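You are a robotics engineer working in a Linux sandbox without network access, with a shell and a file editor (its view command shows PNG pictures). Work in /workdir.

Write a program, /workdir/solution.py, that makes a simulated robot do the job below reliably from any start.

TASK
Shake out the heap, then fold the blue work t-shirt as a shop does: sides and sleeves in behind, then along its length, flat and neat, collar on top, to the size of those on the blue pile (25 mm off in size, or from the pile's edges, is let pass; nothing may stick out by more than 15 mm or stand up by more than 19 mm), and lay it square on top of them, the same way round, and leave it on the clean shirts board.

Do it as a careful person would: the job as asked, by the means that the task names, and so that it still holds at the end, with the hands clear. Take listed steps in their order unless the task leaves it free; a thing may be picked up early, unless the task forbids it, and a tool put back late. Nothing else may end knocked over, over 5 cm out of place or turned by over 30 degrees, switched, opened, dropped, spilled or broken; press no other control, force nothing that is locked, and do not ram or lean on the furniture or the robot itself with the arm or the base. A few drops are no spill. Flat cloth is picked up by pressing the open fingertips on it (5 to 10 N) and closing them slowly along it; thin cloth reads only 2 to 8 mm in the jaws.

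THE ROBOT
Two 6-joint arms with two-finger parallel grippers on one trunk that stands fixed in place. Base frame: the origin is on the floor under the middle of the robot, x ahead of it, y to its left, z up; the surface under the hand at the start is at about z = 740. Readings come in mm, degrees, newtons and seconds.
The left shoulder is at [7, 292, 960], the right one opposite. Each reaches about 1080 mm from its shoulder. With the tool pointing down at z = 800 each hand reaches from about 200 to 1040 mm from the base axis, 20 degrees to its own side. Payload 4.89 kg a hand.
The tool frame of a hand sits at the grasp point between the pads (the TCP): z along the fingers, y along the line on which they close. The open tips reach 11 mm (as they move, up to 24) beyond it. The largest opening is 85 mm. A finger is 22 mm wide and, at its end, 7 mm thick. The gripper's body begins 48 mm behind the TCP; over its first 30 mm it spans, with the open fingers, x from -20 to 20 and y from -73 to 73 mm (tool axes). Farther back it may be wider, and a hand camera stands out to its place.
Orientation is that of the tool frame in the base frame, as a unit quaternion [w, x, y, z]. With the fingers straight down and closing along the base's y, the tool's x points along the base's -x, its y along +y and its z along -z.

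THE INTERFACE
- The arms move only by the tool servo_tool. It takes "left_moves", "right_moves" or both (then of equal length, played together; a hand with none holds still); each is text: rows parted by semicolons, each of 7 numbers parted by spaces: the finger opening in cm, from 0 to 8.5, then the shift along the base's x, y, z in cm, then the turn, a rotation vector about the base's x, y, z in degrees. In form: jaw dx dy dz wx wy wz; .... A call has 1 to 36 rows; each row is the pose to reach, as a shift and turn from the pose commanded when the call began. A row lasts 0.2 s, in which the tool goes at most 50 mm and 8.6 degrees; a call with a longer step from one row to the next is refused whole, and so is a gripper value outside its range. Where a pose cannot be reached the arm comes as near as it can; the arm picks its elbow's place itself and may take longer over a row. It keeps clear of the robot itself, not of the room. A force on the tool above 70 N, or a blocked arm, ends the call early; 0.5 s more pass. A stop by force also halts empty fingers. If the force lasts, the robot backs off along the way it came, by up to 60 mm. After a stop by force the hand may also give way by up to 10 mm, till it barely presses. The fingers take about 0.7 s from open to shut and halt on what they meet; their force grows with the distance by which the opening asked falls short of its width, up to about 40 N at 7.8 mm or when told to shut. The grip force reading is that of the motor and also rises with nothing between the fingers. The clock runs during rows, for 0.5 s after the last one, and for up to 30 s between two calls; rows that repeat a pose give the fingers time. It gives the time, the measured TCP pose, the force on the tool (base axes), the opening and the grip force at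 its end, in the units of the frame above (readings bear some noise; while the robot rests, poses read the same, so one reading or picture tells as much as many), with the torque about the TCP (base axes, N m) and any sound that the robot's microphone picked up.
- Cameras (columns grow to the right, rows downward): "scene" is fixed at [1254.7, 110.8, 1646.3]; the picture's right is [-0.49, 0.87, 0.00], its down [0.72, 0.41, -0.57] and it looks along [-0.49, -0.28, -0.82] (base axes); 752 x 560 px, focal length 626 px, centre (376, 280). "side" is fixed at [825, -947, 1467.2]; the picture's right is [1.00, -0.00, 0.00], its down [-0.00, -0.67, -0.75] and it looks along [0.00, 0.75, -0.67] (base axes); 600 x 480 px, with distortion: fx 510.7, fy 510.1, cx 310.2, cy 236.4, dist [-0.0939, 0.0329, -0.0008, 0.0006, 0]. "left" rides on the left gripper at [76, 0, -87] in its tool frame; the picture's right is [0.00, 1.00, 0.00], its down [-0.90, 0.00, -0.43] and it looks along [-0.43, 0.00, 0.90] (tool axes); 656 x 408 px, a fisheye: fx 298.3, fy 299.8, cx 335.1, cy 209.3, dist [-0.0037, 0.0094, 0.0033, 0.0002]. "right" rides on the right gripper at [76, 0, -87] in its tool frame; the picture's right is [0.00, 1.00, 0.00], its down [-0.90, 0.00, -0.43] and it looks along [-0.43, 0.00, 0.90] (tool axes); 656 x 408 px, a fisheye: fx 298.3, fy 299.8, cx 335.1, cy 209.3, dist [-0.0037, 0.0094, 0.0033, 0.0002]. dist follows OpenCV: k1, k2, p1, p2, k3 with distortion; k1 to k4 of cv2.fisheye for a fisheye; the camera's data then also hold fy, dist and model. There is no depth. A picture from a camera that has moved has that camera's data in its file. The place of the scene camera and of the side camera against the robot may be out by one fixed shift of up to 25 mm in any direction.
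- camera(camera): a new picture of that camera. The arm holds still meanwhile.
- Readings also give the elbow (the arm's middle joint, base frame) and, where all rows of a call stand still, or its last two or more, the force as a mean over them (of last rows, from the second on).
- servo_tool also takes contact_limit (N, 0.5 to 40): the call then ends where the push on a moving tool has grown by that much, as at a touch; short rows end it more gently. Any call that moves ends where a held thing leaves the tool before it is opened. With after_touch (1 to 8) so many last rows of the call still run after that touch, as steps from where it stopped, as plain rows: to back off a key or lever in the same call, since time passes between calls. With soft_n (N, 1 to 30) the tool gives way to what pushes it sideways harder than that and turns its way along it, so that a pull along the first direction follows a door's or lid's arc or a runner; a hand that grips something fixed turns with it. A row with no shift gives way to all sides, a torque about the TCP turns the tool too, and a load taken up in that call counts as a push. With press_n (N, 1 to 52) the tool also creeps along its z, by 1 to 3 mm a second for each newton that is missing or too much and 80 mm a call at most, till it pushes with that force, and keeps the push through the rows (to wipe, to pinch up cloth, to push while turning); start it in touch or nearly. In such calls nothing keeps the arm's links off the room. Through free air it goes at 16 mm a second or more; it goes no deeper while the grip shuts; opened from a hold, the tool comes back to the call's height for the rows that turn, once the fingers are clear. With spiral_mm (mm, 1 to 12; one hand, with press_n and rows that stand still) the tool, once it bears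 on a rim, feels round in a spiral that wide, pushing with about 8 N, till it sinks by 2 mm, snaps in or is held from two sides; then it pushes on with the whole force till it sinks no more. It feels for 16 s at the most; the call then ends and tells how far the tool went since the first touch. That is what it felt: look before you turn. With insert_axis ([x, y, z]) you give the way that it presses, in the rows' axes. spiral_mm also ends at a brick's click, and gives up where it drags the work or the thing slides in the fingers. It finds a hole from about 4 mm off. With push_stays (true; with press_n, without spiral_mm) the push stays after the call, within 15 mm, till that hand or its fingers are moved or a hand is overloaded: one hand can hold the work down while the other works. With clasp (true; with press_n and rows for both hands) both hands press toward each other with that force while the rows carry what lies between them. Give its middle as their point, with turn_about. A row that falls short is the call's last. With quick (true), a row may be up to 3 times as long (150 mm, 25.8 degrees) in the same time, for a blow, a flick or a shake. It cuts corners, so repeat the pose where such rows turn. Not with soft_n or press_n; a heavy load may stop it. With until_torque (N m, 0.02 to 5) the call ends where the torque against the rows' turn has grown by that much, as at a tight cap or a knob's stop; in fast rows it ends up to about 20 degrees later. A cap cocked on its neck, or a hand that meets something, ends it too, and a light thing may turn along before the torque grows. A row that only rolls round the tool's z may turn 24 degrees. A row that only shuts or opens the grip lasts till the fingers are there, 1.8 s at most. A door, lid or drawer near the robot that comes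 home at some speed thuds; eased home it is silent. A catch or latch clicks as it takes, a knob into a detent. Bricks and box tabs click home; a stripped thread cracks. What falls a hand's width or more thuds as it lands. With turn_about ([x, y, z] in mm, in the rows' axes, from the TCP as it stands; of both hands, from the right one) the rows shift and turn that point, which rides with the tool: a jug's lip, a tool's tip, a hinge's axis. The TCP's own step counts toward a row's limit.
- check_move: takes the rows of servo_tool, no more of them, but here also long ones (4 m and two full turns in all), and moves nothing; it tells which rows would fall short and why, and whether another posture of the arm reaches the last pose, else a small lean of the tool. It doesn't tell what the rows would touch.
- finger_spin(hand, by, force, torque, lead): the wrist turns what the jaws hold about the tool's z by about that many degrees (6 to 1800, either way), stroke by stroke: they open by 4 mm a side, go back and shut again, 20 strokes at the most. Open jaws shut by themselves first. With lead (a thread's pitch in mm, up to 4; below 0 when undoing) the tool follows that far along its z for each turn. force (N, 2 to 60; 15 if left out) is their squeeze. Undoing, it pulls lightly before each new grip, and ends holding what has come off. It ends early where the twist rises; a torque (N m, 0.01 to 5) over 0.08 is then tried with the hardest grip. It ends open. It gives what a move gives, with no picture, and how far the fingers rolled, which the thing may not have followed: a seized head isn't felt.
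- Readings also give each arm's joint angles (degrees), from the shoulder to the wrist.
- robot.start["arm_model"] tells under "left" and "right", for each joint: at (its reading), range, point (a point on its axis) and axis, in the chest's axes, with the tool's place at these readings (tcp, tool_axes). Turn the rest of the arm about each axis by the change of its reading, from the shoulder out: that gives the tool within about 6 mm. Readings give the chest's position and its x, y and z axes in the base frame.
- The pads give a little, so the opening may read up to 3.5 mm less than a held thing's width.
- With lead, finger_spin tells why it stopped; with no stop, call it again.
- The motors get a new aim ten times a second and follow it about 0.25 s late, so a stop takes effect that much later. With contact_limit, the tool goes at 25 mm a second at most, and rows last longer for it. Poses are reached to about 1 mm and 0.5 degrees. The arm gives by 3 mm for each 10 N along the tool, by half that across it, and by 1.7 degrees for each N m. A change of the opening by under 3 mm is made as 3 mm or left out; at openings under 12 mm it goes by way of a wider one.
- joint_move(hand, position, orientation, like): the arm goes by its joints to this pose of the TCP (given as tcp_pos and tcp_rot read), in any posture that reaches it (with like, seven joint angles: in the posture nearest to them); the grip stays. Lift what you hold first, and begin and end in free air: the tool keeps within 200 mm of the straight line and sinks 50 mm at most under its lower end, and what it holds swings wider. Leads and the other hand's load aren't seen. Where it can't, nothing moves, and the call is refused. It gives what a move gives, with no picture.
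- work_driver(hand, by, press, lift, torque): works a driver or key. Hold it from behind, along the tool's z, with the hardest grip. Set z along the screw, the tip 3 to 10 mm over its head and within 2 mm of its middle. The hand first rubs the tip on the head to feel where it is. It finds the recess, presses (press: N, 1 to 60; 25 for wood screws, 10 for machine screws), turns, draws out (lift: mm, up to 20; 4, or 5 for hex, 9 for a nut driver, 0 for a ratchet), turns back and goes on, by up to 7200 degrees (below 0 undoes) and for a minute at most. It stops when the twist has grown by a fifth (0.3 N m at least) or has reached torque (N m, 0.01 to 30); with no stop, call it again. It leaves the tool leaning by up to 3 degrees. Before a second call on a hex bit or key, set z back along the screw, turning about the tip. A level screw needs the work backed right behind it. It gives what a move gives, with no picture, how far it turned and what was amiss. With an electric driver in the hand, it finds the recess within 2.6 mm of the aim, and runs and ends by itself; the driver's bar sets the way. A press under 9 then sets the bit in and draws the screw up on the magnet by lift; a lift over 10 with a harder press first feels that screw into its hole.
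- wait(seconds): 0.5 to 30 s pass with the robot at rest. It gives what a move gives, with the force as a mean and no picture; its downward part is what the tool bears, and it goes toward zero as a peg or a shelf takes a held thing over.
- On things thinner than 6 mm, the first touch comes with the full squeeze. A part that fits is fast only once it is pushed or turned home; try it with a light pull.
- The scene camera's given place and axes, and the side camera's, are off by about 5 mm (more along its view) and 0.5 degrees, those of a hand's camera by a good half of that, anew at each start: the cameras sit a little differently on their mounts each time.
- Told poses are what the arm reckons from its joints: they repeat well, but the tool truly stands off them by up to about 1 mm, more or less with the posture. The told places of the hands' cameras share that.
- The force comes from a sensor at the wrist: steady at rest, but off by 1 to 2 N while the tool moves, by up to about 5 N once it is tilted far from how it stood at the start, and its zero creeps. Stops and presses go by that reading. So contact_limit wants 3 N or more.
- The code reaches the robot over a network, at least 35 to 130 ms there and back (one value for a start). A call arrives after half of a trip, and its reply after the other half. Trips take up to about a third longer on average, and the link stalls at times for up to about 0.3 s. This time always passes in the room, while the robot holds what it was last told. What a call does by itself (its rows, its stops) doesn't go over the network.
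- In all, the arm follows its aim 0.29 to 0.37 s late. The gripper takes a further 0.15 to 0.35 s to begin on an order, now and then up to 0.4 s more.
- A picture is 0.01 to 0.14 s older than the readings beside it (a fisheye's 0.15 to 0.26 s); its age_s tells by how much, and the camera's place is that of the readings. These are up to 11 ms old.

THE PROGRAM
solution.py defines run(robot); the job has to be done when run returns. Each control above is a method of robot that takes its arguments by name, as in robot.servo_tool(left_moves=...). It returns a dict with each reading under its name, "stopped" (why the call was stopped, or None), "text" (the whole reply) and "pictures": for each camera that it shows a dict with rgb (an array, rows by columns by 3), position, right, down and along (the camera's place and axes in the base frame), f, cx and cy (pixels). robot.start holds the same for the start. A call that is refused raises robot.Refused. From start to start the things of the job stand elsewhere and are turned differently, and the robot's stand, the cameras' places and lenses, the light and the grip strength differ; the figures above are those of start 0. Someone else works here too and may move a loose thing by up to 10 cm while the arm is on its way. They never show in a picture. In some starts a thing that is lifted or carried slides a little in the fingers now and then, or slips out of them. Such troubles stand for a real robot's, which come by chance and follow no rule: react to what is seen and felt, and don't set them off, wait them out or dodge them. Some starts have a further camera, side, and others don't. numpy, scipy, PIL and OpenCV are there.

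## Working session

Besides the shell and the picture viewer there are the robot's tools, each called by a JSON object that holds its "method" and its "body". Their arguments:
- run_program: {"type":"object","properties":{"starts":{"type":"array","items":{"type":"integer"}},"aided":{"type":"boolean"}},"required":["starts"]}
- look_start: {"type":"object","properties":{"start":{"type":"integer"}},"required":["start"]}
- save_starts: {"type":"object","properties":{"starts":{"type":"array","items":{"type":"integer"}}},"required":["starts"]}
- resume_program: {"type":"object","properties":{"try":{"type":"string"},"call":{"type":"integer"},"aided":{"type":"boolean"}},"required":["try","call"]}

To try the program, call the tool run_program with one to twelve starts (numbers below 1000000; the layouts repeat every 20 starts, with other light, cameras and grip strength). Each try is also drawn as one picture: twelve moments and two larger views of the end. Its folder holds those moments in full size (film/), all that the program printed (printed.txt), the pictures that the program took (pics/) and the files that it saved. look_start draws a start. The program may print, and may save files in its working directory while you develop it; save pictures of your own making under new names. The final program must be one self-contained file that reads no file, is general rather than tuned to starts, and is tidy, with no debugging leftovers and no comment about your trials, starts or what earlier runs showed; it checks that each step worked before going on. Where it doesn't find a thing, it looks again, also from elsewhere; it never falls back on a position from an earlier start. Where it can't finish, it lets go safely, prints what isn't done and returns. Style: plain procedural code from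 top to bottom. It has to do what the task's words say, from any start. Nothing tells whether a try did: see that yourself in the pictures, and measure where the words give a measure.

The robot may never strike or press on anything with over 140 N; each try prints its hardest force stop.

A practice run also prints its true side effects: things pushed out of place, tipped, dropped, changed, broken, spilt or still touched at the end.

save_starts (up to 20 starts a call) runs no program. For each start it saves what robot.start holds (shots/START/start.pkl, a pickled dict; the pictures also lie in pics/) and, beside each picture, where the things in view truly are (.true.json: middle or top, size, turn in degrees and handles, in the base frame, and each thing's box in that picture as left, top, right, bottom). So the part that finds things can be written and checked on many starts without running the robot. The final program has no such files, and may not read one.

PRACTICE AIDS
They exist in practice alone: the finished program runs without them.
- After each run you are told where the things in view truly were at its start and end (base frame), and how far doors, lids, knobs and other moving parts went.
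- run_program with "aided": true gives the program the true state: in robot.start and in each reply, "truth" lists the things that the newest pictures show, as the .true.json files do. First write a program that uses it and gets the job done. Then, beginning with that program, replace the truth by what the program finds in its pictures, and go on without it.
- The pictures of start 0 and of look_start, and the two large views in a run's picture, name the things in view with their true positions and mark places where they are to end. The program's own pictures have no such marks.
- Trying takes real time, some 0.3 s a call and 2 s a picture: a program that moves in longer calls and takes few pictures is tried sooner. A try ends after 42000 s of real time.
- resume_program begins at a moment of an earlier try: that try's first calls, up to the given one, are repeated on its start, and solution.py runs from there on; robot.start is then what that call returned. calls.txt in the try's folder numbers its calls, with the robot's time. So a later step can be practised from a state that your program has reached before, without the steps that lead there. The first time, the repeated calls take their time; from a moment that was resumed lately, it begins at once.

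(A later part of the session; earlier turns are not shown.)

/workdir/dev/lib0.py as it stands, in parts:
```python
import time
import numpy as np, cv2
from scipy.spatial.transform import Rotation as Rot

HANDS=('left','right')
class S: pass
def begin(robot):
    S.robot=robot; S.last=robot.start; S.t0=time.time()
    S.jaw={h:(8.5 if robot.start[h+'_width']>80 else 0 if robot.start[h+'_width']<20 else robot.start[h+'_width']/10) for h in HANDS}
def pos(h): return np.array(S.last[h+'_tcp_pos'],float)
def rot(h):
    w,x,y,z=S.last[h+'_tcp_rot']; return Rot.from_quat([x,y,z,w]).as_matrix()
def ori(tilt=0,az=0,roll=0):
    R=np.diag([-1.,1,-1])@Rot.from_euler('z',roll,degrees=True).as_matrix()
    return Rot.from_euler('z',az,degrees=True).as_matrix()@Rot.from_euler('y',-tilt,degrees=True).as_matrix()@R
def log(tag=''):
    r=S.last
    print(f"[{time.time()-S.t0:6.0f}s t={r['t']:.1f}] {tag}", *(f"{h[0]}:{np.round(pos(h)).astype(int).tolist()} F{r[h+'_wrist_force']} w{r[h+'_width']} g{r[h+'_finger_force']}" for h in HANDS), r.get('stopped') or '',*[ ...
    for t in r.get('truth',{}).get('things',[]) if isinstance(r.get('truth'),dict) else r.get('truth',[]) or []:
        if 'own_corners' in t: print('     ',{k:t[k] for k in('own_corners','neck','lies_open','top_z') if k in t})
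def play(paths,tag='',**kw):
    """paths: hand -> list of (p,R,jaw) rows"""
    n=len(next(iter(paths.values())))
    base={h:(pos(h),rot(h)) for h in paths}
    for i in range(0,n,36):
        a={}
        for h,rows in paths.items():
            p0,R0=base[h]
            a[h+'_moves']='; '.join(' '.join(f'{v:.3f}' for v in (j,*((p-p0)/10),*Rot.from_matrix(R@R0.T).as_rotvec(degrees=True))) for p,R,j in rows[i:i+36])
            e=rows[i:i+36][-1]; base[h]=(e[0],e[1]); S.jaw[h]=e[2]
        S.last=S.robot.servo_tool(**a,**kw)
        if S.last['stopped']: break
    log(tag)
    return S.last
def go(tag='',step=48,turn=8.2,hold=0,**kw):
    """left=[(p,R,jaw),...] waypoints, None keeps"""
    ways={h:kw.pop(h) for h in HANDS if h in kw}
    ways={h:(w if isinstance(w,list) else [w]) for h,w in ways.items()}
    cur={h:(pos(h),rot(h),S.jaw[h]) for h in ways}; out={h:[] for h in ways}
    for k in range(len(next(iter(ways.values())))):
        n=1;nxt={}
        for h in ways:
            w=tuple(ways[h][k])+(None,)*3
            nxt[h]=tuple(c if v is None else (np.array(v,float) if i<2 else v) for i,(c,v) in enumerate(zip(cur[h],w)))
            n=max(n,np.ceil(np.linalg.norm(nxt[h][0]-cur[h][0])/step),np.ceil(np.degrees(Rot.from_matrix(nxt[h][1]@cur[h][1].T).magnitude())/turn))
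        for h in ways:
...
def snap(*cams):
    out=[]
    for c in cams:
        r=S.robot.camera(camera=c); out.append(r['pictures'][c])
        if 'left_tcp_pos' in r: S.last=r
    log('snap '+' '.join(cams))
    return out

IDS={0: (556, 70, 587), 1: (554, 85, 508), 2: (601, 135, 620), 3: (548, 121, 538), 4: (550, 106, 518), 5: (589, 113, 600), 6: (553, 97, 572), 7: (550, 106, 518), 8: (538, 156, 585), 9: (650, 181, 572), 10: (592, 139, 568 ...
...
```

```bash
cd /workdir
python3 - <<'EOF'
s=open('/workdir/dev/lib0.py').read()
ids=[l for l in s.split('\n') if l.startswith(('IDS=','BOARDS='))]
open('/workdir/dev/lib1.py','w').write('''import time
import numpy as np, cv2
from scipy.spatial.transform import Rotation as Rot
HANDS=('left','right'); SIDE={'left':1,'right':-1}; OTHER={'left':'right','right':'left'}
X,Y,Z=np.eye(3); TABLE=740.
'''+'\n'.join(ids)+'''
class S: pass
def V(*a): return np.array(a,float)
def unit(v): return v/np.linalg.norm(v)
def heading(a): return V(np.cos(np.radians(a)),np.sin(np.radians(a)),0)
def azim(v): return np.degrees(np.arctan2(v[1],v[0]))
def turn(axis,a): return Rot.from_rotvec(np.asarray(axis,float)*a,degrees=True).as_matrix()
def begin(robot):
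    S.robot=robot; S.last=robot.start; S.t0=time.time(); S.file=open('log.txt','w'); S.n=0
    S.jaw={h:(8.5 if robot.start[h+'_width']>80 else 0 if robot.start[h+'_width']<20 else robot.start[h+'_width']/10) for h in HANDS}
def note(*a): print(*a,file=S.file,flush=True)
def which(robot):
    s=robot.start; v=np.array([s['left_tcp_pos'][0],s['left_tcp_pos'][1],s['right_tcp_pos'][0]])
    return min(IDS,key=lambda k:np.abs(v-IDS[k]).sum())
def things():
    t=S.last.get('truth') or []; return t['things'] if isinstance(t,dict) else t
def truth():
    for x in things():
        if 'own_corners' in x: S.tr=x
    return getattr(S,'tr',None)
def pos(h): return np.array(S.last[h+'_tcp_pos'],float)
def rot(h):
    w,x,y,z=S.last[h+'_tcp_rot']; return Rot.from_quat([x,y,z,w]).as_matrix()
def ori(tilt=0,az=0,roll=0):
    return turn(Z,az)@turn(Y,-tilt)@np.diag([-1.,1,-1])@turn(Z,roll)
def arm(h,P,R):
    """stretch of the arm (limit 816), wrist roll, wrist bend from singular"""
    z=R[:,2]; W=P-242*z-V(60,SIDE[h]*420,960); r=max(np.hypot(W[0],W[1]),135)
    az=azim(W)+SIDE[h]*np.degrees(np.arcsin(134/r)); e=heading(az); n=heading(az+90)
    a=unit(np.cross(z,n)); w=W-100*a
    return np.hypot(w@e,w[2]),np.degrees(np.arctan2(R[:,0]@np.cross(a,z),-R[:,0]@a)),np.degrees(np.arccos(abs(z@n)))
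def reaches(h,P,R,margin=8):
    s,roll,bend=arm(h,P,R); return s<816-margin and abs(roll)<170
def log(tag=''):
    r=S.last; t=truth()
    note(f"{S.n:3d} [{time.time()-S.t0:5.0f}s t={r['t']:.1f}] {tag}", *(f"{h[0]}:{np.round(pos(h)).astype(int).tolist()} F{np.round(r[h+'_wrist_force']).astype(int).tolist()} w{r[h+'_width']} g{r[h+'_finger_force']}".replace(', ',',') for h in HANDS), *[l for l in r['text'].split('\\n') if not l.startswith(('t:','left_','right_','chest','left joints','right joints','truth'))])
    if t: note('       T',str(np.array(t['own_corners']+[t['neck']]).astype(int).tolist()).replace(', ',','),t['lies_open'],t['top_z'])
def play(paths,tag='',**kw):
    """paths: hand -> list of (p,R,jaw) rows"""
    n=len(next(iter(paths.values())))
    base={h:(pos(h),rot(h)) for h in paths}
    for i in range(0,n,36):
        a={}
        for h,rows in paths.items():
            p0,R0=base[h]
            a[h+'_moves']='; '.join(' '.join(f'{v:.3f}' for v in (j,*((p-p0)/10),*Rot.from_matrix(R@R0.T).as_rotvec(degrees=True))) for p,R,j in rows[i:i+36])
            e=rows[i:i+36][-1]; base[h]=(e[0],e[1]); S.jaw[h]=e[2]
        S.last=S.robot.servo_tool(**a,**kw); S.n+=1
        if S.last['stopped']: break
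    log(tag)
    return S.last
def go(tag='',step=48,spin=8.2,hold=0,retry=2,**kw):
    """left=[(p,R,jaw),...] waypoints, None keeps"""
    ways={h:kw.pop(h) for h in HANDS if h in kw}
    ways={h:(w if isinstance(w,list) else [w]) for h,w in ways.items()}
    if step>49: kw['quick']=True; spin=max(spin,min(24,step/5))
    cur={h:(pos(h),rot(h),S.jaw[h]) for h in ways}; out={h:[] for h in ways}; full={h:[] for h in ways}; seg=[]
    for k in range(len(next(iter(ways.values())))):
        n=1;nxt={}
        for h in ways:
            w=tuple(ways[h][k])+(None,)*3
            nxt[h]=tuple(c if v is None else (np.array(v,float) if i<2 else v) for i,(c,v) in enumerate(zip(cur[h],w))); full[h].append(nxt[h])
            n=max(n,np.ceil(np.linalg.norm(nxt[h][0]-cur[h][0])/step),np.ceil(np.degrees(Rot.from_matrix(nxt[h][1]@cur[h][1].T).magnitude())/spin))
        for h in ways:
            rv=Rot.from_matrix(nxt[h][1]@cur[h][1].T).as_rotvec()
            for i in range(1,int(n)+1):
                s=i/n; out[h].append((cur[h][0]+s*(nxt[h][0]-cur[h][0]),Rot.from_rotvec(rv*s).as_matrix()@cur[h][1],nxt[h][2]))
        cur=nxt; seg+=[k]*int(n)
    for h in out: out[h]+=[out[h][-1]]*hold
    r=play(out,tag,**kw)
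    if retry and 'contact_limit' not in kw and 'press_n' not in kw and max(np.linalg.norm(pos(h)-cur[h][0]) for h in ways)>25:
        i=int(np.argmin([sum(np.linalg.norm(pos(h)-out[h][j][0]) for h in ways) for j in range(len(seg))]))
        kw.pop('quick',None); k=seg[i]+(retry==1 and seg[i]<seg[-1])
        return go(tag+' again',step=step,spin=spin,hold=hold,retry=retry-1,**{h:full[h][k:] for h in ways},**kw)
    return r
def jaws(seq,*hands,creep=0,**kw):
    return play({h:[(pos(h)+Z*creep*(i+1),rot(h),j) for i,j in enumerate(seq)] for h in hands},'jaws',**kw)
def snap(*cams):
    out=[]
    for c in cams:
        if c not in S.robot.start['pictures'] and c=='side': continue
        r=S.robot.camera(camera=c); out.append(r['pictures'][c]); S.n+=1
        if 'left_tcp_pos' in r: S.last=r
    log('snap '+' '.join(cams))
    return out
def shake(hands,amp,n,rest=0):
    return play({h:[(pos(h)+np.array(amp)*k,rot(h),S.jaw[h]) for k in [1,0]*n+[0]*(1+rest)] for h in hands},'shake',quick=True)
def tip_len(w): return 24.2-57+np.sqrt(57**2-(w/2-5)**2)
''')
EOF
cat > dev/mk.sh <<'EOF'
#!/bin/bash
cat /workdir/dev/lib1.py "$@" > /workdir/solution.py
EOF
cat > dev/mock.py <<'EOF'
"""kinematic stand-in: checks rows for step size, reach, table and arm-arm clearance"""
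import numpy as np, pickle, copy
from scipy.spatial.transform import Rotation as Rot
SIDE={'left':1,'right':-1}
def skeleton(h,P,R,w):
    B=np.array([60,SIDE[h]*420,960.]); z=R[:,2]; W=P-242*z-B; r=max(np.hypot(*W[:2]),135)
    az=np.arctan2(W[1],W[0])+SIDE[h]*np.arcsin(134/r); e=np.array([np.cos(az),np.sin(az),0]); n=np.array([-e[1],e[0],0])
    a=np.cross(z,n); bend=np.degrees(np.arcsin(min(1,np.linalg.norm(a)))); a/=np.linalg.norm(a); w2=W-100*a
    u,v=w2@e,w2[2]; d=np.hypot(u,v); roll=np.degrees(np.arctan2(R[:,0]@np.cross(a,z),-R[:,0]@a))
    dd=min(d,816.9); al=np.arctan2(v,u)+np.arccos(np.clip((425**2+dd*dd-392**2)/(2*425*dd),-1,1))
    el=425*(np.cos(al)*e+np.sin(al)*np.array([0,0,1.])); o=-SIDE[h]*n
    caps=[(B+138*o,B+el+138*o,60),(B+el+7*o,B+w2-127*o,48),(B+w2-170*o,B+w2,45),(B+w2-45*a,B+W,45),(B+W-45*z,P-100*z,45),(P-87*z,P-87*z+80*R[:,0],22),
          (P-65*z-R[:,1]*45,P-65*z+R[:,1]*45,22)]+[(P-40*z+s*R[:,1]*(w/2+8),P+5*z+s*R[:,1]*(w/2+4),6) for s in(1,-1)]
    return d,roll,bend,90-np.degrees(al),caps
def pts(caps):
    t=np.linspace(0,1,9)[:,None]
    return np.vstack([a+(b-a)*t for a,b,r in caps]),np.repeat([r for a,b,r in caps],9)
class Refused(Exception): pass
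class Mock:
    Refused=Refused
    def __init__(s,k):
        s.start=pickle.load(open(f'/workdir/shots/{k}/start.pkl','rb')); s.t=0; s.n=0; s.k=k
        s.p={h:np.array(s.start[h+'_tcp_pos']) for h in SIDE}; s.R={h:np.diag([-1.,1,-1]) for h in SIDE}; s.w={h:85. for h in SIDE}; s.roll={}
        s.start['truth']=s.truth()
    def truth(s): return []
    def step(s,dt,kw): pass
    def width(s,h): return max(s.w[h],3.)
    def reply(s,stopped=None,pics=None):
        r={'t':round(s.t,2),'stopped':stopped,'text':stopped or 't: 0','pictures':pics or {},'truth':s.truth()}
        for h in SIDE:
            x,y,z,w=Rot.from_matrix(s.R[h]).as_quat()
            r.update({h+'_tcp_pos':list(s.p[h]),h+'_tcp_rot':[w,x,y,z],h+'_wrist_force':[0,0,0],h+'_width':round(s.width(h),1),h+'_finger_force':5.,h+'_ft_torque':[0,0,0]})
        return r
    def servo_tool(s,**kw):
        s.n+=1; rows={h:np.array([r.split() for r in kw[h+'_moves'].split(';')],float) for h in SIDE if h+'_moves' in kw}
        n=len(next(iter(rows.values()))); assert 1<=n<=36 and all(len(r)==n for r in rows.values()); q=3 if kw.get('quick') else 1
        assert not(kw.get('quick') and kw.get('press_n'))
        p0=copy.deepcopy(s.p); R0=copy.deepcopy(s.R); warn={}; stop=None
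        for i in range(n):
            s.prev=(copy.deepcopy(s.p),copy.deepcopy(s.R),dict(s.w))
            for h,r in rows.items():
                p=p0[h]+10*r[i,1:4]; R=Rot.from_rotvec(r[i,4:],degrees=True).as_matrix()@R0[h]; assert 0<=r[i,0]<=8.5
                assert np.linalg.norm(p-s.p[h])<=50*q+.01,('step',s.n,i,h); assert np.degrees(Rot.from_matrix(R@s.R[h].T).magnitude())<=8.6*q,('turn',s.n,i,h)
                s.p[h],s.R[h],s.w[h]=p,R,10*r[i,0]
            P={}
            for h in SIDE:
                d,roll,bend,sh,caps=skeleton(h,s.p[h],s.R[h],s.w[h]); P[h]=pts(caps); c,r=P[h]
                def W(k,v,big):
                    if (h,k) not in warn or (v>warn[h,k][0])==big: warn[h,k]=(round(float(v)),i)
                if d>812: W('reach',d,True)
                if d<230: W('close',d,False)
                if abs(roll)>172 or abs(roll-s.roll.get(h,roll))>90: W('roll',abs(roll),True)
                s.roll[h]=roll
                if bend<15: W('singular',bend,False)
                gap=np.hypot(np.maximum(585-c[:,0],0),np.maximum(c[:,2]-740,0))-r
                if gap[:-18].min()<8: W('table%d'%(gap[:-18].argmin()//9),gap[:-18].min(),False)
                g=(np.hypot(np.maximum(c[:,0]-170,0),np.maximum(abs(c[:,2]-770)-30,0))-r)[9:]
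                if g.min()<20: W('beam',g.min(),False)
            D=np.linalg.norm(P['left'][0][:,None]-P['right'][0][None],axis=2)-P['left'][1][:,None]-P['right'][1][None]
            if D.min()<30: W('arms%d-%d'%tuple(v//9 for v in np.unravel_index(D.argmin(),D.shape)),D.min(),False)
            s.t+=.2; stop=s.step(.2,kw)
            if stop: break
        s.prev=(copy.deepcopy(s.p),copy.deepcopy(s.R),dict(s.w)); s.t+=.5; s.step(.5,{})
        if warn: print('WARN call',s.n,'of',n,'rows',warn,{h:np.round(s.p[h]).tolist() for h in rows})
        return s.reply(stop)
    def camera(s,camera):
        s.n+=1; return s.reply(pics={camera:s.start['pictures'][camera]})
    def wait(s,seconds):
        s.n+=1; s.t+=seconds; s.step(seconds,{}); return s.reply()
EOF
cat > dev/e4.py <<'EOF'
def corners(): return np.array(truth()['own_corners'],float)
def hang_pose(h,z): return V(580,SIDE[h]*150,z),ori(np.interp(z,[1300,1800],[70,105]),-SIDE[h]*15)
def look_pose(g):
    s=SIDE[g]; return V(565,s*110,930),ori(90,-s*48),8.5
def shut(h,k):
    if k%3==0: jaws([0],h)
    elif k%3==1: jaws([0]*6,h,creep=0.3)
    else: jaws([0]*5,h,creep=1.0)
def take_lowest(g,k):
    h=OTHER[g]; snap(g); c=corners(); tip=c[c[:,2].argmin()]
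    lift=max(0,870-tip[2]); lift=min(lift,1850-pos(h)[2]); tip=tip+Z*lift; R=ori(90,-SIDE[g]*45); d=R[:,2]
    go('near',step=60,hold=1,**{g:(tip-d*130+Z*25,R),h:(pos(h)+Z*lift,)})
    snap(g); c=corners(); tip=c[c[:,2].argmin()]; note('tip',c[:,2].argmin(),tip)
    go('reach',step=40,**{g:(tip+Z*25+d*5,R)})
    snap(g); shut(g,k); snap(g)
    return c[:,2].argmin(),np.linalg.norm(pos(h)-pos(g))
def swap(g,L):
    h=OTHER[g]; s=SIDE[h]
    go('swap',step=70,**{g:[(V(600,s*20,1100),),(V(580,-s*100,1400),ori(90,s*20)),(None,),hang_pose(g,1800)],
       h:[(V(600,s*(20+.5*L),1100+.65*L),ori(80,-s*10)),(V(620,s*(.75*L-100),1300),ori(60,-s*10)),(pos(h)*0+V(620,s*(.75*L-100),1301),None,8.5),(V(560,s*(.75*L-20),1250),ori(70,-s*20))]})
    shake([g],[0,0,-120],2)
    go('look',step=70,hold=2,**{h:look_pose(h)})
def lay_diagonal(L):
    D=L-25; yr=min(-100,770-D); yl=yr+D
    go('spread',step=70,left=[(V(600,330,1050),ori(80,-20)),(V(560,yl,1450),ori(70,-10))],right=[(V(570,-150,1650),ori(90,15)),(V(560,yr,1450),ori(70,20))])
    shake(HANDS,[0,0,-100],2,rest=2); snap('left','right','scene','side')
    drop=1450-corners()[:,2].min(); note('drop',drop,'D',D)
    z0=TABLE+drop
    go('lay',step=45,left=[(V(590,yl,z0+10),),(V(690,yl,z0-60),),(V(980,yl,z0-350),ori(55,10)),(V(990,yl-30,850),ori(45,10))],right=[(V(590,yr,z0+10),),(V(690,yr,z0-60),),(V(980,yr,z0-350),ori(55,20)),(V(990,yr+30,850),ori(45,20))])
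    go('let go',step=60,right=[(pos('right')+Z*2,None,8.5),(pos('right')+Z*4,),(pos('right')+V(-40,-60,100),),(V(750,-100,1150),ori(25,15)),(V(600,200,1200),ori(20,20))])
    snap('right','left','scene','side')
def pinch_pose(h,p,ridge,w,turn_after=0):
    best=None
    for tilt in (0,10,-10,20,-20,30,-30,40,-40):
        for az in (ridge,ridge+180):
            R=ori(tilt,az); t=np.radians(tilt); P=V(p[0],p[1],TABLE+11*abs(np.sin(t)))-R[:,2]*tip_len(w)
            if tilt>30 or not(reaches(h,P,R) and reaches(h,P+Z*70,R)): continue
            cost=abs(tilt)*10+abs(arm(h,P,R)[1]-turn_after)
            if best is None or cost<best[0]: best=(cost,P,R)
    return best[1:]
def pinch(targets,w=40,force=7):
    go('over',step=70,**{h:[((pos(h)+P)/2*[1,1,0]+Z*max(950,(pos(h)[2]+P[2])/2),),(P+Z*70,R,w/10)] for h,(P,R) in targets.items()})
    go('down',step=35,**{h:(P+Z*3,) for h,(P,R) in targets.items()})
    snap(*targets)
    jaws([w/10]*3+[w/10*.75,w/10*.5,w/10*.25,0,0,0],*targets,press_n=force)
    go('raise',step=35,**{h:(P+Z*65,) for h,(P,R) in targets.items()})
    snap(*targets)
def run(robot):
    begin(robot); k=which(robot); note('start',k,time.strftime('%H:%M:%S'))
    rs=np.random.RandomState(k); c=np.array(truth()['centre']); p=c+[*rs.uniform(-35,35,2),0]; p[2]=rs.uniform(835,865)
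    go('down',left=[([p[0],p[1],950],ori(15,-15),3.5),(p,)],right=[(V(560,-300,1050),ori(45,25)),look_pose('right')])
    shut('left',k)
    go('lift',step=70,left=[(p+V(-40,20,250),ori(35,-15)),hang_pose('left',1550)])
    shake(['left'],[0,0,-120],2,rest=3)
    i,L=take_lowest('right',k); swap('right',L)
    for attempt in range(2):
        i,L=take_lowest('left',k); lay_diagonal(L); c=corners(); neck=np.array(truth()['neck'])
        s=2+int(c[2:,0].argmin()); tip=c[s]; along=unit((neck-tip)*[1,1,0])
        if i<2: break
        if attempt: return
        pinch({'right':pinch_pose('right',tip+along*15+X*15,azim(along),40)})
        swap('right',600)
    inward=np.cross(Z,along); inward*=np.sign(inward@(pos('left')-tip))
    P,R=pinch_pose('right',tip+along*np.linalg.norm(neck-tip)*.45+inward*5,azim(inward),40,-45); pinch({'right':(P,R)})
    R2=turn(Z,90-azim(inward))@R; R2=ori(0,azim(-R2[:,0])); 
    go('side',step=60,left=[(V(800,680,1100),ori(55,-20)),(V(600,680,1480),ori(70,-20))],right=[(V(680,120,1100),turn(Y,-30)@R2),(V(600,40,1480),turn(Y,-55)@R2)])
    for _ in range(4):
        f0=S.last['right_wrist_force'][1]; go('taut',step=20,hold=1,left=(pos('left')+Y*20,))
        if S.last['right_wrist_force'][1]-f0>1.2: break
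    shake(HANDS,[0,0,-80],2,rest=2); snap('left','right','scene','side')
    c=corners(); drop=1480-c[:2,2].min(); z0=TABLE+drop; yl=pos('left')[1]; note('drop',drop)
    go('lay',step=45,left=[(V(560,yl,z0+130),),(V(680,yl,z0-20),),(V(1000,yl,z0-340),ori(55,0)),(V(1030,yl,850),ori(45,0))],right=[(V(560,40,z0+130),),(V(680,40,z0-20),),(V(960,40,z0-340),turn(Y,-60)@R2),(V(970,40,850),turn(Y,-55)@R2)])
    go('let go',step=60,left=[(pos('left')+Z*2,None,8.5),(pos('left')+Z*4,),(pos('left')+V(-30,40,120),),(V(650,550,1250),ori(20,0))],right=[(pos('right')+Z*2,None,8.5),(pos('right')+Z*4,),(pos('right')+V(-30,-40,120),),(V(650,100,1250),ori(20,10))])
    snap('left','right','scene','side'); note(time.strftime('%H:%M:%S'))
EOF
dev/mk.sh dev/e4.py; mkdir -p /tmp/dry; cd /tmp/dry; cat > t.py <<'EOF'
import sys; sys.path[:0]=['/workdir','/workdir/dev']
from mock import *; import solution as so
class M(Mock):
    par=0
    def truth(s):
        l,r=s.p['left'],s.p['right']; c=np.array([[800,50,1e4]]*4); neck=[800,50,750]
        if l[2]>1500 and r[2]<1200: c[1]=[600,170,1050]
        elif r[2]>1500 and l[2]<1300: c[0 if s.par else 2]=r-[0,0,930]
        elif l[2]>1400 and r[2]>1400: c[:,2]=l[2]-(590 if l[1]-r[1]>800 else 530)
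        elif abs(l[2]-850)<10 and r[2]>1150:
            c[3]=[620,480 if s.par else 150,742]; neck=[810,100,742] if s.par else [810,540,742]; s.nn=getattr(s,'nn',0)+1
        if r[2]>1700 and getattr(s,'nn',0): s.par=1
        return [dict(own_corners=c.tolist(),neck=neck,centre=[815,60,784],lies_open=.1,top_z=0)]
m=M(0); so.run(m); print(m.t,m.n)
EOF
python3 t.py; grep -v '  T' log.txt | cut -c1-34 | tr '\n' '|' | sed 's/\[ *0s//g'
```

```text
93.1000000000006 83
start 0 06:48:30|  1  t=3.3] down l:[818,75,|  2  t=4.0] jaws l:[818,75,|  3  t=6.9] lift l:[580,150|  4  t=9.0] shake l:[580,15|  5  t=9.0] snap right l:[5|  6  t=10.7] near l:[580,15|  7  t=10.7] snap right l:[|tip 1 [ 600.  170. 1050.]|  8  t=12.0] reach l:[580,1|  9  t=12.0] snap right l:[| 10  t=12.7] jaws l:[580,15| 11  t=12.7] snap right l:[| 12  t=16.2] swap l:[560,33| 13  t=17.7] shake l:[560,3| 14  t=19.8] look l:[565,11| 15  t=19.8] snap left l:[5| 16  t=21.3] near l:[488,-5| 17  t=21.3] snap left l:[4|tip 2 [ 580. -150.  870.]| 18  t=22.6] reach l:[584,-| 19  t=22.6] snap left l:[5| 20  t=23.3] jaws l:[584,-1| 21  t=23.3] snap left l:[5| 22  t=27.2] spread l:[560,| 23  t=29.1] shake l:[560,7| 27  t=29.1] snap left righ|drop 590.0 D 880.0138469658904| 28  t=33.4] lay l:[990,740| 29  t=37.1] let go l:[990,| 33  t=37.1] snap right lef| 34  t=39.2] over l:[990,74| 35  t=40.1] down l:[990,74| 36  t=40.1] snap right l:[| 37  t=42.4] jaws l:[990,74| 38  t=43.3] raise l:[990,7| 39  t=43.3] snap right l:[| 40  t=49.4] swap l:[560,43| 41  t=50.9] shake l:[560,4| 42  t=53.2] look l:[565,11| 43  t=53.2] snap left l:[5| 44  t=54.7] near l:[488,-5| 45  t=54.7] snap left l:[4|tip 0 [ 580. -150.  870.]| 46  t=56.0] reach l:[584,-| 47  t=56.0] snap left l:[5| 48  t=56.7] jaws l:[584,-1| 49  t=56.7] snap left l:[5|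 50  t=60.6] spread l:[560,| 51  t=62.5] shake l:[560,7| 55  t=62.5] snap left righ|drop 590.0 D 880.0138469658904| 56  t=66.8] lay l:[990,740| 57  t=70.5] let go l:[990,| 61  t=70.5] snap right lef| 62  t=72.4] over l:[990,74| 63  t=73.3] down l:[990,74| 64  t=73.3] snap right l:[| 65  t=75.6] jaws l:[990,74| 66  t=76.5] raise l:[990,7| 67  t=76.5] snap right l:[| 68  t=79.8] side l:[600,68| 69  t=80.7] taut l:[600,70| 70  t=81.6] taut l:[600,72| 71  t=82.5] taut l:[600,74| 72  t=83.4] taut l:[600,76| 73  t=85.3] shake l:[600,7| 77  t=85.3] snap left righ|drop 530.0| 78  t=89.8] lay l:[1030,76| 79  t=93.1] let go l:[650,| 83  t=93.1] snap left righ|06:48:31|
```

```bash
cd /workdir; sed -i 's/for _ in range(4):/for _ in range(3):/; s/-f0>1.2: break/-f0>1.5: break/' dev/e4.py; dev/mk.sh dev/e4.py
```

```text
(no output)
```

{"method": "run_program", "body": {"starts": [0,1,2,3,4,5,6,7,8,9,10,11], "aided": true}}

```text
start 0: the program ran to its end; ended at 85 s after 54 calls; force stops 2, the hardest at 70 N; side effects: none; picture: runs/006_start0/film.png
truly, at the start (base frame, mm): clean shirts board top [945.0, -379.0, 781.0], turned -76.0 degrees; blue work t-shirt middle [823.0, 37.0, 784.0], its own corners (two of the hem, then the upper outer ends) [[917.0, 45.0, 743.0], [813.0, 19.0, 742.0], [904.0, 162.0, 752.0], [892.0, -22.0, 741.0]], the middle of its top edge [714.0, 69.0, 744.0], 12% lying open; folded work t-shirt middle [936.0, -378.0, 778.0], turned -74.0 degrees
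truly, at the end (base frame, mm): clean shirts board top [945.0, -379.0, 781.0], turned -76.0 degrees; blue work t-shirt middle [892.0, 268.0, 751.0], its own corners (two of the hem, then the upper outer ends) [[1096.0, 273.0, 742.0], [887.0, 544.0, 742.0], [622.0, 204.0, 741.0], [901.0, 106.0, 747.0]], the middle of its top edge [857.0, 16.0, 742.0], 60% lying open

start 1: the program crashed; ended at 56 s after 35 calls; force stops 2, the hardest at 70 N; side effects: work tee is still touched; picture: runs/006_start1/film.png
truly, at the start (base frame, mm): clean shirts board top [890.0, -368.0, 781.0], turned -105.0 degrees; blue work t-shirt middle [807.0, 83.0, 784.0], its own corners (two of the hem, then the upper outer ends) [[713.0, 75.0, 743.0], [817.0, 101.0, 742.0], [726.0, -42.0, 752.0], [738.0, 142.0, 741.0]], the middle of its top edge [916.0, 51.0, 744.0], 12% lying open
truly, at the end (base frame, mm): clean shirts board top [899.0, -367.0, 781.0], turned -105.0 degrees; blue work t-shirt middle [864.0, 259.0, 755.0], its own corners (two of the hem, then the upper outer ends) [[938.0, 581.0, 743.0], [628.0, 326.0, 742.0], [913.0, -146.0, 746.0], [900.0, 498.0, 741.0]], the middle of its top edge [812.0, 161.0, 758.0], 32% lying open
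Traceback (most recent call last):
  File "solution.py", line 158, in run
    P,R=pinch_pose('right',tip+along*np.linalg.norm(neck-tip)*.45+inward*5,azim(inward),40,-45); pinch({'right':(P,R)})
        ~~~~~~~~~~^^^^^^^^^^^^^^^^^^^^^^^^^^^^^^^^^^^^^^^^^^^^^^^^^^^^^^^^^^^^^^^^^^^^^^^^^^^^^
  File "solution.py", line 134, in pinch_pose
    return best[1:]
           ~~~~^^^^
TypeError: 'NoneType' object is not subscriptable

start 2: the program crashed; ended at 54 s after 33 calls; force stops 0; side effects: work tee is still touched; picture: runs/006_start2/film.png
truly, at the start (base frame, mm): clean shirts board top [898.0, -384.0, 781.0], turned -74.0 degrees; blue work t-shirt middle [823.0, 37.0, 784.0], its own corners (two of the hem, then the upper outer ends) [[917.0, 45.0, 743.0], [813.0, 19.0, 742.0], [904.0, 162.0, 752.0], [892.0, -22.0, 741.0]], the middle of its top edge [714.0, 69.0, 744.0], 12% lying open; folded work t-shirt middle [889.0, -382.0, 778.0], turned -73.0 degrees; folded work t-shirt middle [904.0, -385.0, 758.0], turned -76.0 degrees; clean shirts board middle [898.0, -384.0, 744.0], turned -74.0 degrees
truly, at the end (base frame, mm): clean shirts board top [898.0, -384.0, 781.0], turned -74.0 degrees; blue work t-shirt middle [891.0, 224.0, 763.0], its own corners (two of the hem, then the upper outer ends) [[673.0, 539.0, 742.0], [582.0, 74.0, 703.0], [957.0, -80.0, 763.0], [985.0, 441.0, 817.0]], the middle of its top edge [919.0, 204.0, 742.0], 62% lying open
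Traceback (most recent call last):
  File "solution.py", line 155, in run
    pinch({'right':pinch_pose('right',tip+along*15+X*15,azim(along),40)})
                   ~~~~~~~~~~^^^^^^^^^^^^^^^^^^^^^^^^^^^^^^^^^^^^^^^^^^
  File "solution.py", line 134, in pinch_pose
    return best[1:]
           ~~~~^^^^
TypeError: 'NoneType' object is not subscriptable

start 3: the program ran to its end; ended at 88 s after 54 calls; force stops 1, the hardest at 70 N; side effects: none; picture: runs/006_start3/film.png
truly, at the start (base frame, mm): clean shirts board top [909.0, -339.0, 781.0], turned -74.0 degrees; blue work t-shirt middle [823.0, 37.0, 784.0], its own corners (two of the hem, then the upper outer ends) [[917.0, 45.0, 743.0], [813.0, 19.0, 742.0], [904.0, 162.0, 752.0], [892.0, -22.0, 741.0]], the middle of its top edge [714.0, 69.0, 744.0], 12% lying open
truly, at the end (base frame, mm): clean shirts board top [909.0, -339.0, 781.0], turned -74.0 degrees; blue work t-shirt middle [809.0, 299.0, 755.0], its own corners (two of the hem, then the upper outer ends) [[884.0, 521.0, 763.0], [851.0, 654.0, 742.0], [656.0, 207.0, 741.0], [782.0, 131.0, 753.0]], the middle of its top edge [793.0, 58.0, 750.0], 41% lying open

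start 4: the program ran to its end; ended at 83 s after 54 calls; force stops 2, the hardest at 70 N; side effects: none; picture: runs/006_start4/film.png
truly, at the start (base frame, mm): clean shirts board top [940.0, -388.0, 781.0], turned -79.0 degrees; blue work t-shirt middle [823.0, 37.0, 784.0], its own corners (two of the hem, then the upper outer ends) [[917.0, 45.0, 743.0], [813.0, 19.0, 742.0], [904.0, 162.0, 752.0], [892.0, -22.0, 741.0]], the middle of its top edge [714.0, 69.0, 744.0], 12% lying open
truly, at the end (base frame, mm): clean shirts board top [940.0, -388.0, 781.0], turned -79.0 degrees; blue work t-shirt middle [898.0, 273.0, 749.0], its own corners (two of the hem, then the upper outer ends) [[1105.0, 461.0, 741.0], [935.0, 579.0, 742.0], [583.0, 218.0, 689.0], [903.0, 102.0, 760.0]], the middle of its top edge [852.0, 11.0, 742.0], 58% lying open

start 5: the program ran to its end; ended at 79 s after 54 calls; force stops 1, the hardest at 70 N; side effects: none; picture: runs/006_start5/film.png
truly, at the start (base frame, mm): clean shirts board top [900.0, -350.0, 781.0], turned -76.0 degrees; blue work t-shirt middle [807.0, 83.0, 784.0], its own corners (two of the hem, then the upper outer ends) [[713.0, 75.0, 743.0], [817.0, 101.0, 742.0], [726.0, -42.0, 752.0], [738.0, 142.0, 741.0]], the middle of its top edge [916.0, 51.0, 744.0], 12% lying open; folded work t-shirt middle [891.0, -348.0, 778.0], turned -74.0 degrees; folded work t-shirt middle [906.0, -349.0, 758.0], turned -77.0 degrees
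truly, at the end (base frame, mm): clean shirts board top [900.0, -350.0, 781.0], turned -76.0 degrees; blue work t-shirt middle [888.0, 252.0, 750.0], its own corners (two of the hem, then the upper outer ends) [[1093.0, 298.0, 749.0], [913.0, 633.0, 742.0], [585.0, 208.0, 688.0], [889.0, 103.0, 754.0]], the middle of its top edge [844.0, 2.0, 742.0], 62% lying open

start 6: the program ran to its end; ended at 75 s after 54 calls; force stops 1, the hardest at 70 N; side effects: none; picture: runs/006_start6/film.png
truly, at the start (base frame, mm): clean shirts board top [923.0, -352.0, 781.0], turned -81.0 degrees; blue work t-shirt middle [807.0, 83.0, 784.0], its own corners (two of the hem, then the upper outer ends) [[713.0, 75.0, 743.0], [817.0, 101.0, 742.0], [726.0, -42.0, 752.0], [738.0, 142.0, 741.0]], the middle of its top edge [916.0, 51.0, 744.0], 12% lying open
truly, at the end (base frame, mm): clean shirts board top [923.0, -352.0, 781.0], turned -81.0 degrees; blue work t-shirt middle [884.0, 240.0, 750.0], its own corners (two of the hem, then the upper outer ends) [[847.0, 482.0, 742.0], [1084.0, 283.0, 751.0], [905.0, 111.0, 745.0], [581.0, 218.0, 697.0]], the middle of its top edge [851.0, 9.0, 742.0], 56% lying open

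start 7: the program crashed; ended at 71 s after 41 calls; force stops 3, the hardest at 71 N; side effects: work tee is still touched; pressed on assembly bench with the arm or base; picture: runs/006_start7/film.png
truly, at the start (base frame, mm): clean shirts board top [941.0, -344.0, 781.0], turned -99.0 degrees; blue work t-shirt middle [807.0, 83.0, 784.0], its own corners (two of the hem, then the upper outer ends) [[713.0, 75.0, 743.0], [817.0, 101.0, 742.0], [726.0, -42.0, 752.0], [738.0, 142.0, 741.0]], the middle of its top edge [916.0, 51.0, 744.0], 12% lying open
truly, at the end (base frame, mm): clean shirts board top [941.0, -344.0, 781.0], turned -99.0 degrees; blue work t-shirt middle [806.0, 82.0, 782.0], its own corners (two of the hem, then the upper outer ends) [[713.0, 75.0, 743.0], [817.0, 101.0, 742.0], [732.0, -39.0, 756.0], [738.0, 142.0, 741.0]], the middle of its top edge [916.0, 51.0, 744.0], 11% lying open; folded work t-shirt middle [934.0, -338.0, 778.0], turned -97.0 degrees; folded work t-shirt middle [949.0, -351.0, 758.0], turned -100.0 degrees; clean shirts board middle [941.0, -344.0, 744.0], turned -99.0 degrees
Traceback (most recent call last):
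  File "solution.py", line 155, in run
    pinch({'right':pinch_pose('right',tip+along*15+X*15,azim(along),40)})
    ~~~~~^^^^^^^^^^^^^^^^^^^^^^^^^^^^^^^^^^^^^^^^^^^^^^^^^^^^^^^^^^^^^^^^
  File "solution.py", line 139, in pinch
    jaws([w/10]*3+[w/10*.75,w/10*.5,w/10*.25,0,0,0],*targets,press_n=force)
    ~~~~^^^^^^^^^^^^^^^^^^^^^^^^^^^^^^^^^^^^^^^^^^^^^^^^^^^^^^^^^^^^^^^^^^^
  File "solution.py", line 83, in jaws
    return play({h:[(pos(h)+Z*creep*(i+1),rot(h),j) for i,j in enumerate(seq)] for h in hands},'jaws',**kw)
  File "solution.py", line 54, in play
    S.last=S.robot.servo_tool(**a,**kw); S.n+=1
           ~~~~~~~~~~~~~~~~~~^^^^^^^^^^
Refused: the controller broke the call off; the robot may have moved

start 8: the program ran to its end; ended at 129 s after 86 calls; force stops 5, the hardest at 99 N; side effects: pressed on assembly bench with the arm or base; picture: runs/006_start8/film.png
truly, at the start (base frame, mm): clean shirts board top [859.0, -427.0, 781.0], turned -80.0 degrees; blue work t-shirt middle [807.0, 83.0, 784.0], its own corners (two of the hem, then the upper outer ends) [[713.0, 75.0, 743.0], [817.0, 101.0, 742.0], [726.0, -42.0, 752.0], [738.0, 142.0, 741.0]], the middle of its top edge [916.0, 51.0, 744.0], 12% lying open; folded work t-shirt middle [850.0, -424.0, 778.0], turned -79.0 degrees; folded work t-shirt middle [866.0, -422.0, 758.0], turned -81.0 degrees; clean shirts board middle [859.0, -427.0, 744.0], turned -80.0 degrees
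truly, at the end (base frame, mm): clean shirts board top [859.0, -427.0, 781.0], turned -80.0 degrees; blue work t-shirt middle [929.0, 484.0, 755.0], its own corners (two of the hem, then the upper outer ends) [[1106.0, 781.0, 742.0], [871.0, 678.0, 742.0], [772.0, 144.0, 746.0], [937.0, 523.0, 784.0]], the middle of its top edge [925.0, 368.0, 758.0], 42% lying open

start 9: the program ran to its end; ended at 85 s after 54 calls; force stops 2, the hardest at 70 N; side effects: none; picture: runs/006_start9/film.png
truly, at the start (base frame, mm): clean shirts board top [919.0, -438.0, 781.0], turned -102.0 degrees; blue work t-shirt middle [807.0, 83.0, 784.0], its own corners (two of the hem, then the upper outer ends) [[713.0, 75.0, 743.0], [817.0, 101.0, 742.0], [726.0, -42.0, 752.0], [738.0, 142.0, 741.0]], the middle of its top edge [916.0, 51.0, 744.0], 12% lying open; folded work t-shirt middle [912.0, -432.0, 778.0], turned -100.0 degrees
truly, at the end (base frame, mm): clean shirts board top [919.0, -438.0, 781.0], turned -102.0 degrees; blue work t-shirt middle [907.0, 447.0, 752.0], its own corners (two of the hem, then the upper outer ends) [[1067.0, 798.0, 763.0], [884.0, 575.0, 742.0], [665.0, 142.0, 745.0], [957.0, 431.0, 780.0]], the middle of its top edge [933.0, 274.0, 762.0], 47% lying open

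start 10: the program ran to its end; ended at 87 s after 55 calls; force stops 3, the hardest at 84 N; side effects: work tee on the floor; picture: runs/006_start10/film.png
truly, at the start (base frame, mm): clean shirts board top [920.0, -336.0, 781.0], turned -85.0 degrees; blue work t-shirt middle [823.0, 37.0, 784.0], its own corners (two of the hem, then the upper outer ends) [[917.0, 45.0, 743.0], [813.0, 19.0, 742.0], [904.0, 162.0, 752.0], [892.0, -22.0, 741.0]], the middle of its top edge [714.0, 69.0, 744.0], 12% lying open
truly, at the end (base frame, mm): clean shirts board top [920.0, -336.0, 781.0], turned -85.0 degrees; blue work t-shirt middle [551.0, 541.0, 27.0], its own corners (two of the hem, then the upper outer ends) [[380.0, 408.0, 2.0], [565.0, 342.0, 2.0], [600.0, 631.0, 1.0], [519.0, 547.0, 12.0]], the middle of its top edge [524.0, 483.0, 2.0], 20% lying open

start 11: the program ran to its end; ended at 126 s after 80 calls; force stops 0; side effects: none; picture: runs/006_start11/film.png
truly, at the start (base frame, mm): clean shirts board top [864.0, -339.0, 781.0], turned -89.0 degrees; blue work t-shirt middle [823.0, 37.0, 784.0], its own corners (two of the hem, then the upper outer ends) [[917.0, 45.0, 743.0], [813.0, 19.0, 742.0], [904.0, 162.0, 752.0], [892.0, -22.0, 741.0]], the middle of its top edge [714.0, 69.0, 744.0], 12% lying open; folded work t-shirt middle [856.0, -335.0, 778.0], turned -88.0 degrees; folded work t-shirt middle [873.0, -340.0, 758.0], turned -90.0 degrees
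truly, at the end (base frame, mm): clean shirts board top [864.0, -339.0, 781.0], turned -89.0 degrees; blue work t-shirt middle [869.0, 243.0, 750.0], its own corners (two of the hem, then the upper outer ends) [[775.0, 632.0, 742.0], [1018.0, 319.0, 758.0], [904.0, 101.0, 746.0], [613.0, 134.0, 741.0]], the middle of its top edge [864.0, 4.0, 743.0], 58% lying open
```

```bash
cd /workdir; cut -c1-260 runs/006_start5/log.txt | grep -v snap | uniq
```

```text
start 5 06:50:17
  1 [  102s t=3.6] down l:[787,109,841] F[-1,-1,0] w34.8 g0.2 r:[564,-110,930] F[-12,5,4] w85.1 g0.0
       T [[713,75,743],[817,101,742],[726,-42,752],[738,142,741],[916,51,744]] 0.12 866.0
  2 [  244s t=5.3] jaws l:[787,108,846] F[-1,-1,-1] w1.9 g38.6 r:[565,-110,930] F[-12,4,4] w85.1 g0.0
       T [[713,75,743],[817,101,742],[727,-43,752],[738,142,741],[916,51,744]] 0.12 864.0
  3 [  419s t=8.9] lift l:[581,150,1549] F[-3,-6,-5] w1.9 g38.9 r:[565,-110,930] F[-12,4,3] w85.1 g0.0
       T [[554,153,1205],[579,112,1163],[690,102,1095],[566,187,1169],[660,183,1190]] 0.09 1547.0
  4 [  545s t=12.0] shake l:[580,150,1550] F[-4,-6,-5] w1.9 g38.5 r:[565,-110,930] F[-12,5,4] w85.1 g0.0
       T [[559,162,1198],[537,70,1152],[670,116,1087],[566,183,1162],[652,171,1185]] 0.08 1546.0
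  6 [  608s t=13.7] near l:[580,150,1550] F[-3,-5,-4] w1.9 g38.5 r:[577,23,1112] F[-12,5,4] w85.1 g0.1
       T [[557,160,1198],[533,70,1152],[667,115,1087],[564,183,1162],[651,170,1185]] 0.08 1546.0
tip 2 [ 667.  115. 1087.]
  8 [  660s t=15.1] reach l:[580,150,1550] F[-4,-5,-5] w1.9 g38.8 r:[671,118,1113] F[-12,4,3] w85.1 g0.0
       T [[563,163,1198],[545,74,1149],[680,127,1089],[569,186,1162],[657,178,1186]] 0.08 1546.0
 10 [  769s t=17.8] jaws l:[580,150,1550] F[-3,-5,-5] w1.9 g38.8 r:[671,119,1117] F[-11,4,4] w2.2 g39.1
       T [[559,161,1198],[541,68,1150],[672,128,1093],[565,183,1162],[653,173,1185]] 0.09 1546.0
 12 [  943s t=21.5] swap l:[560,312,1250] F[-3,-5,-2] w85.1 g0.1 r:[580,-150,1800] F[-13,8,3] w2.2 g38.5
       T [[653,-11,1073],[603,36,1320],[592,-140,1779],[608,-9,1190],[507,-15,1544]] 0.09 1827.0
 13 [ 1036s t=23.5] shake l:[560,312,1250] F[-3,-4,-2] w85.1 g0.1 r:[580,-150,1800] F[-12,8,3] w2.2 g38.1
       T [[612,-207,1060],[613,-49,1298],[593,-140,1779],[549,-112,1174],[459,-81,1537]] 0.07 1826.0
 14 [ 1134s t=25.7] look l:[565,110,929] F[-1,-5,-2] w85.1 g0.1 r:[580,-150,1800] F[-12,7,3] w2.2 g38.5
       T [[627,-133,1057],[659,-69,1301],[592,-140,1779],[576,-53,1178],[468,-74,1536]] 0.07 1826.0
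 16 [ 1214s t=27.4] near l:[535,-42,1083] F[-2,-5,-2] w85.1 g0.1 r:[580,-150,1801] F[-12,8,2] w2.2 g38.4
       T [[628,-146,1058],[654,-74,1299],[592,-140,1780],[572,-64,1177],[467,-76,1536]] 0.07 1826.0
tip 0 [ 628. -146. 1058.]
 18 [ 1286s t=29.0] reach l:[631,-149,1083] F[-2,-5,-2] w85.1 g0.1 r:[580,-150,1800] F[-12,8,2] w2.2 g38.7
       T [[629,-150,1057],[653,-75,1299],[592,-140,1779],[573,-66,1177],[468,-74,1536]] 0.07 1826.0
 20 [ 1550s t=35.4] jaws l:[631,-149,1088] F[-2,-5,-2] w3.3 g10.6 r:[580,-150,1800] F[-12,8,2] w2.2 g39.2
       T [[639,-160,1061],[653,-80,1298],[592,-140,1779],[573,-65,1177],[468,-74,1536]] 0.07 1826.0
 22 [ 1687s t=39.0] spread l:[560,589,1450] F[-4,-5,-4] w3.3 g10.2 r:[560,-100,1450] F[-8,5,2] w2.2 g39.6
       T [[563,588,1419],[524,326,1142],[558,-94,1424],[539,335,993],[513,13,1193]] 0.18 1480.0
 23 [ 1755s t=41.0] shake l:[560,588,1450] F[-3,-5,-4] w3.3 g9.9 r:[560,-100,1450] F[-8,6,2] w2.2 g38.3
       T [[563,588,1419],[532,327,1139],[558,-94,1424],[548,335,990],[518,11,1187]] 0.17 1479.0
drop 460.0 D 688.8608057597784
 28 [ 1956s t=46.2] lay l:[990,559,850] F[-4,-3,-2] w3.3 g10.0 r:[990,-70,850] F[-6,3,2] w2.2 g38.9
       T [[980,556,821],[718,327,759],[977,-68,827],[574,341,731],[739,3,742]] 0.58 885.0
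 29 [ 2171s t=50.9] let go l:[989,559,850] F[-3,-3,-2] w3.3 g10.1 r:[601,199,1200] F[-2,1,0] w85.1 g0.0
       T [[980,557,820],[718,327,759],[1003,-103,741],[574,341,731],[738,4,742]] 0.62 878.0
 34 [ 2351s t=54.5] over l:[990,559,850] F[-4,-2,-3] w3.3 g10.1 r:[652,192,832] F[0,0,0] w40.0 g0.0
       T [[980,556,821],[718,327,759],[1003,-103,741],[574,341,731],[738,4,742]] 0.62 878.0
 35 [ 2411s t=55.5] down l:[990,559,850] F[-3,-3,-2] w3.3 g10.6 r:[652,192,766] F[0,0,0] w40.0 g0.1
       T [[980,556,821],[718,327,759],[1003,-103,741],[574,341,731],[738,4,742]] 0.62 878.0
 37 [ 2600s t=59.0] jaws l:[990,559,850] F[-4,-3,-2] w3.3 g9.9 r:[653,192,766] F[0,1,6] w3.7 g39.0
       T [[980,556,821],[719,321,758],[1003,-103,741],[574,324,738],[723,15,742]] 0.61 878.0
 38 [ 2655s t=60.0] raise l:[990,559,850] F[-4,-3,-3] w3.3 g9.9 r:[652,191,823] F[1,0,-1] w3.7 g39.1
       T [[980,557,820],[720,319,791],[1002,-103,741],[576,304,740],[716,18,742]] 0.6 878.0
 40 [ 2831s t=64.2] side l:[600,676,1481] F[-3,-16,-4] w3.0 g38.9 r:[598,43,1481] F[-6,16,1] w3.3 g39.1
       T [[604,675,1451],[721,637,1156],[642,171,947],[592,124,1350],[632,10,1288]] 0.12 1507.0
 41 [ 2865s t=65.2] taut l:[601,695,1481] F[-3,-22,-4] w3.3 g38.5 r:[598,45,1480] F[-5,21,2] w3.3 g38.6
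       T [[605,694,1451],[704,649,1154],[641,183,953],[590,133,1354],[628,25,1290]] 0.11 1506.0
 42 [ 2926s t=67.3] shake l:[601,694,1481] F[-4,-21,-4] w3.3 g38.5 r:[598,45,1481] F[-6,21,1] w3.3 g38.6
       T [[605,693,1451],[705,648,1156],[648,181,954],[587,134,1355],[626,24,1291]] 0.11 1507.0
drop 324.0
 47 [ 3123s t=72.7] lay l:[959,686,767] F[-4,-17,-3] w3.3 g38.8 r:[924,50,772] F[-6,18,2] w3.3 g39.3 the right forearm leant on something, up to 74 N stops so far: 1, the hardest at 70 N stopped in row 24 (left hand): the force on the tool passed its limit at 
       T [[953,686,741],[744,627,741],[589,190,609],[844,137,756],[796,22,742]] 0.66 792.0
 48 [ 3163s t=73.6] lay again l:[969,682,763] F[-16,-18,13] w3.0 g38.8 r:[932,54,767] F[-5,16,2] w3.3 g39.1 the right forearm leant on something, up to 29 N stops so far: 2, the hardest at 70 N stopped in row 3 (right hand): the arm was blocked; the commanded 
       T [[963,683,741],[748,630,742],[588,190,610],[847,140,757],[799,23,742]] 0.67 788.0
 49 [ 3215s t=74.9] lay again again l:[1032,690,846] F[-5,-22,-3] w3.3 g38.8 r:[969,44,848] F[-4,24,1] w3.3 g39.4 stops so far: 2, the hardest at 70 N
       T [[1021,690,819],[823,646,742],[585,204,694],[914,137,765],[873,25,742]] 0.67 867.0
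 50 [ 3291s t=79.1] let go l:[648,560,1252] F[-2,-1,-1] w84.7 g0.2 r:[653,91,1249] F[-2,1,0] w85.1 g0.0 stops so far: 2, the hardest at 70 N
       T [[1093,298,749],[913,633,742],[585,208,688],[889,103,754],[844,2,742]] 0.62 807.0
07:45:15
```

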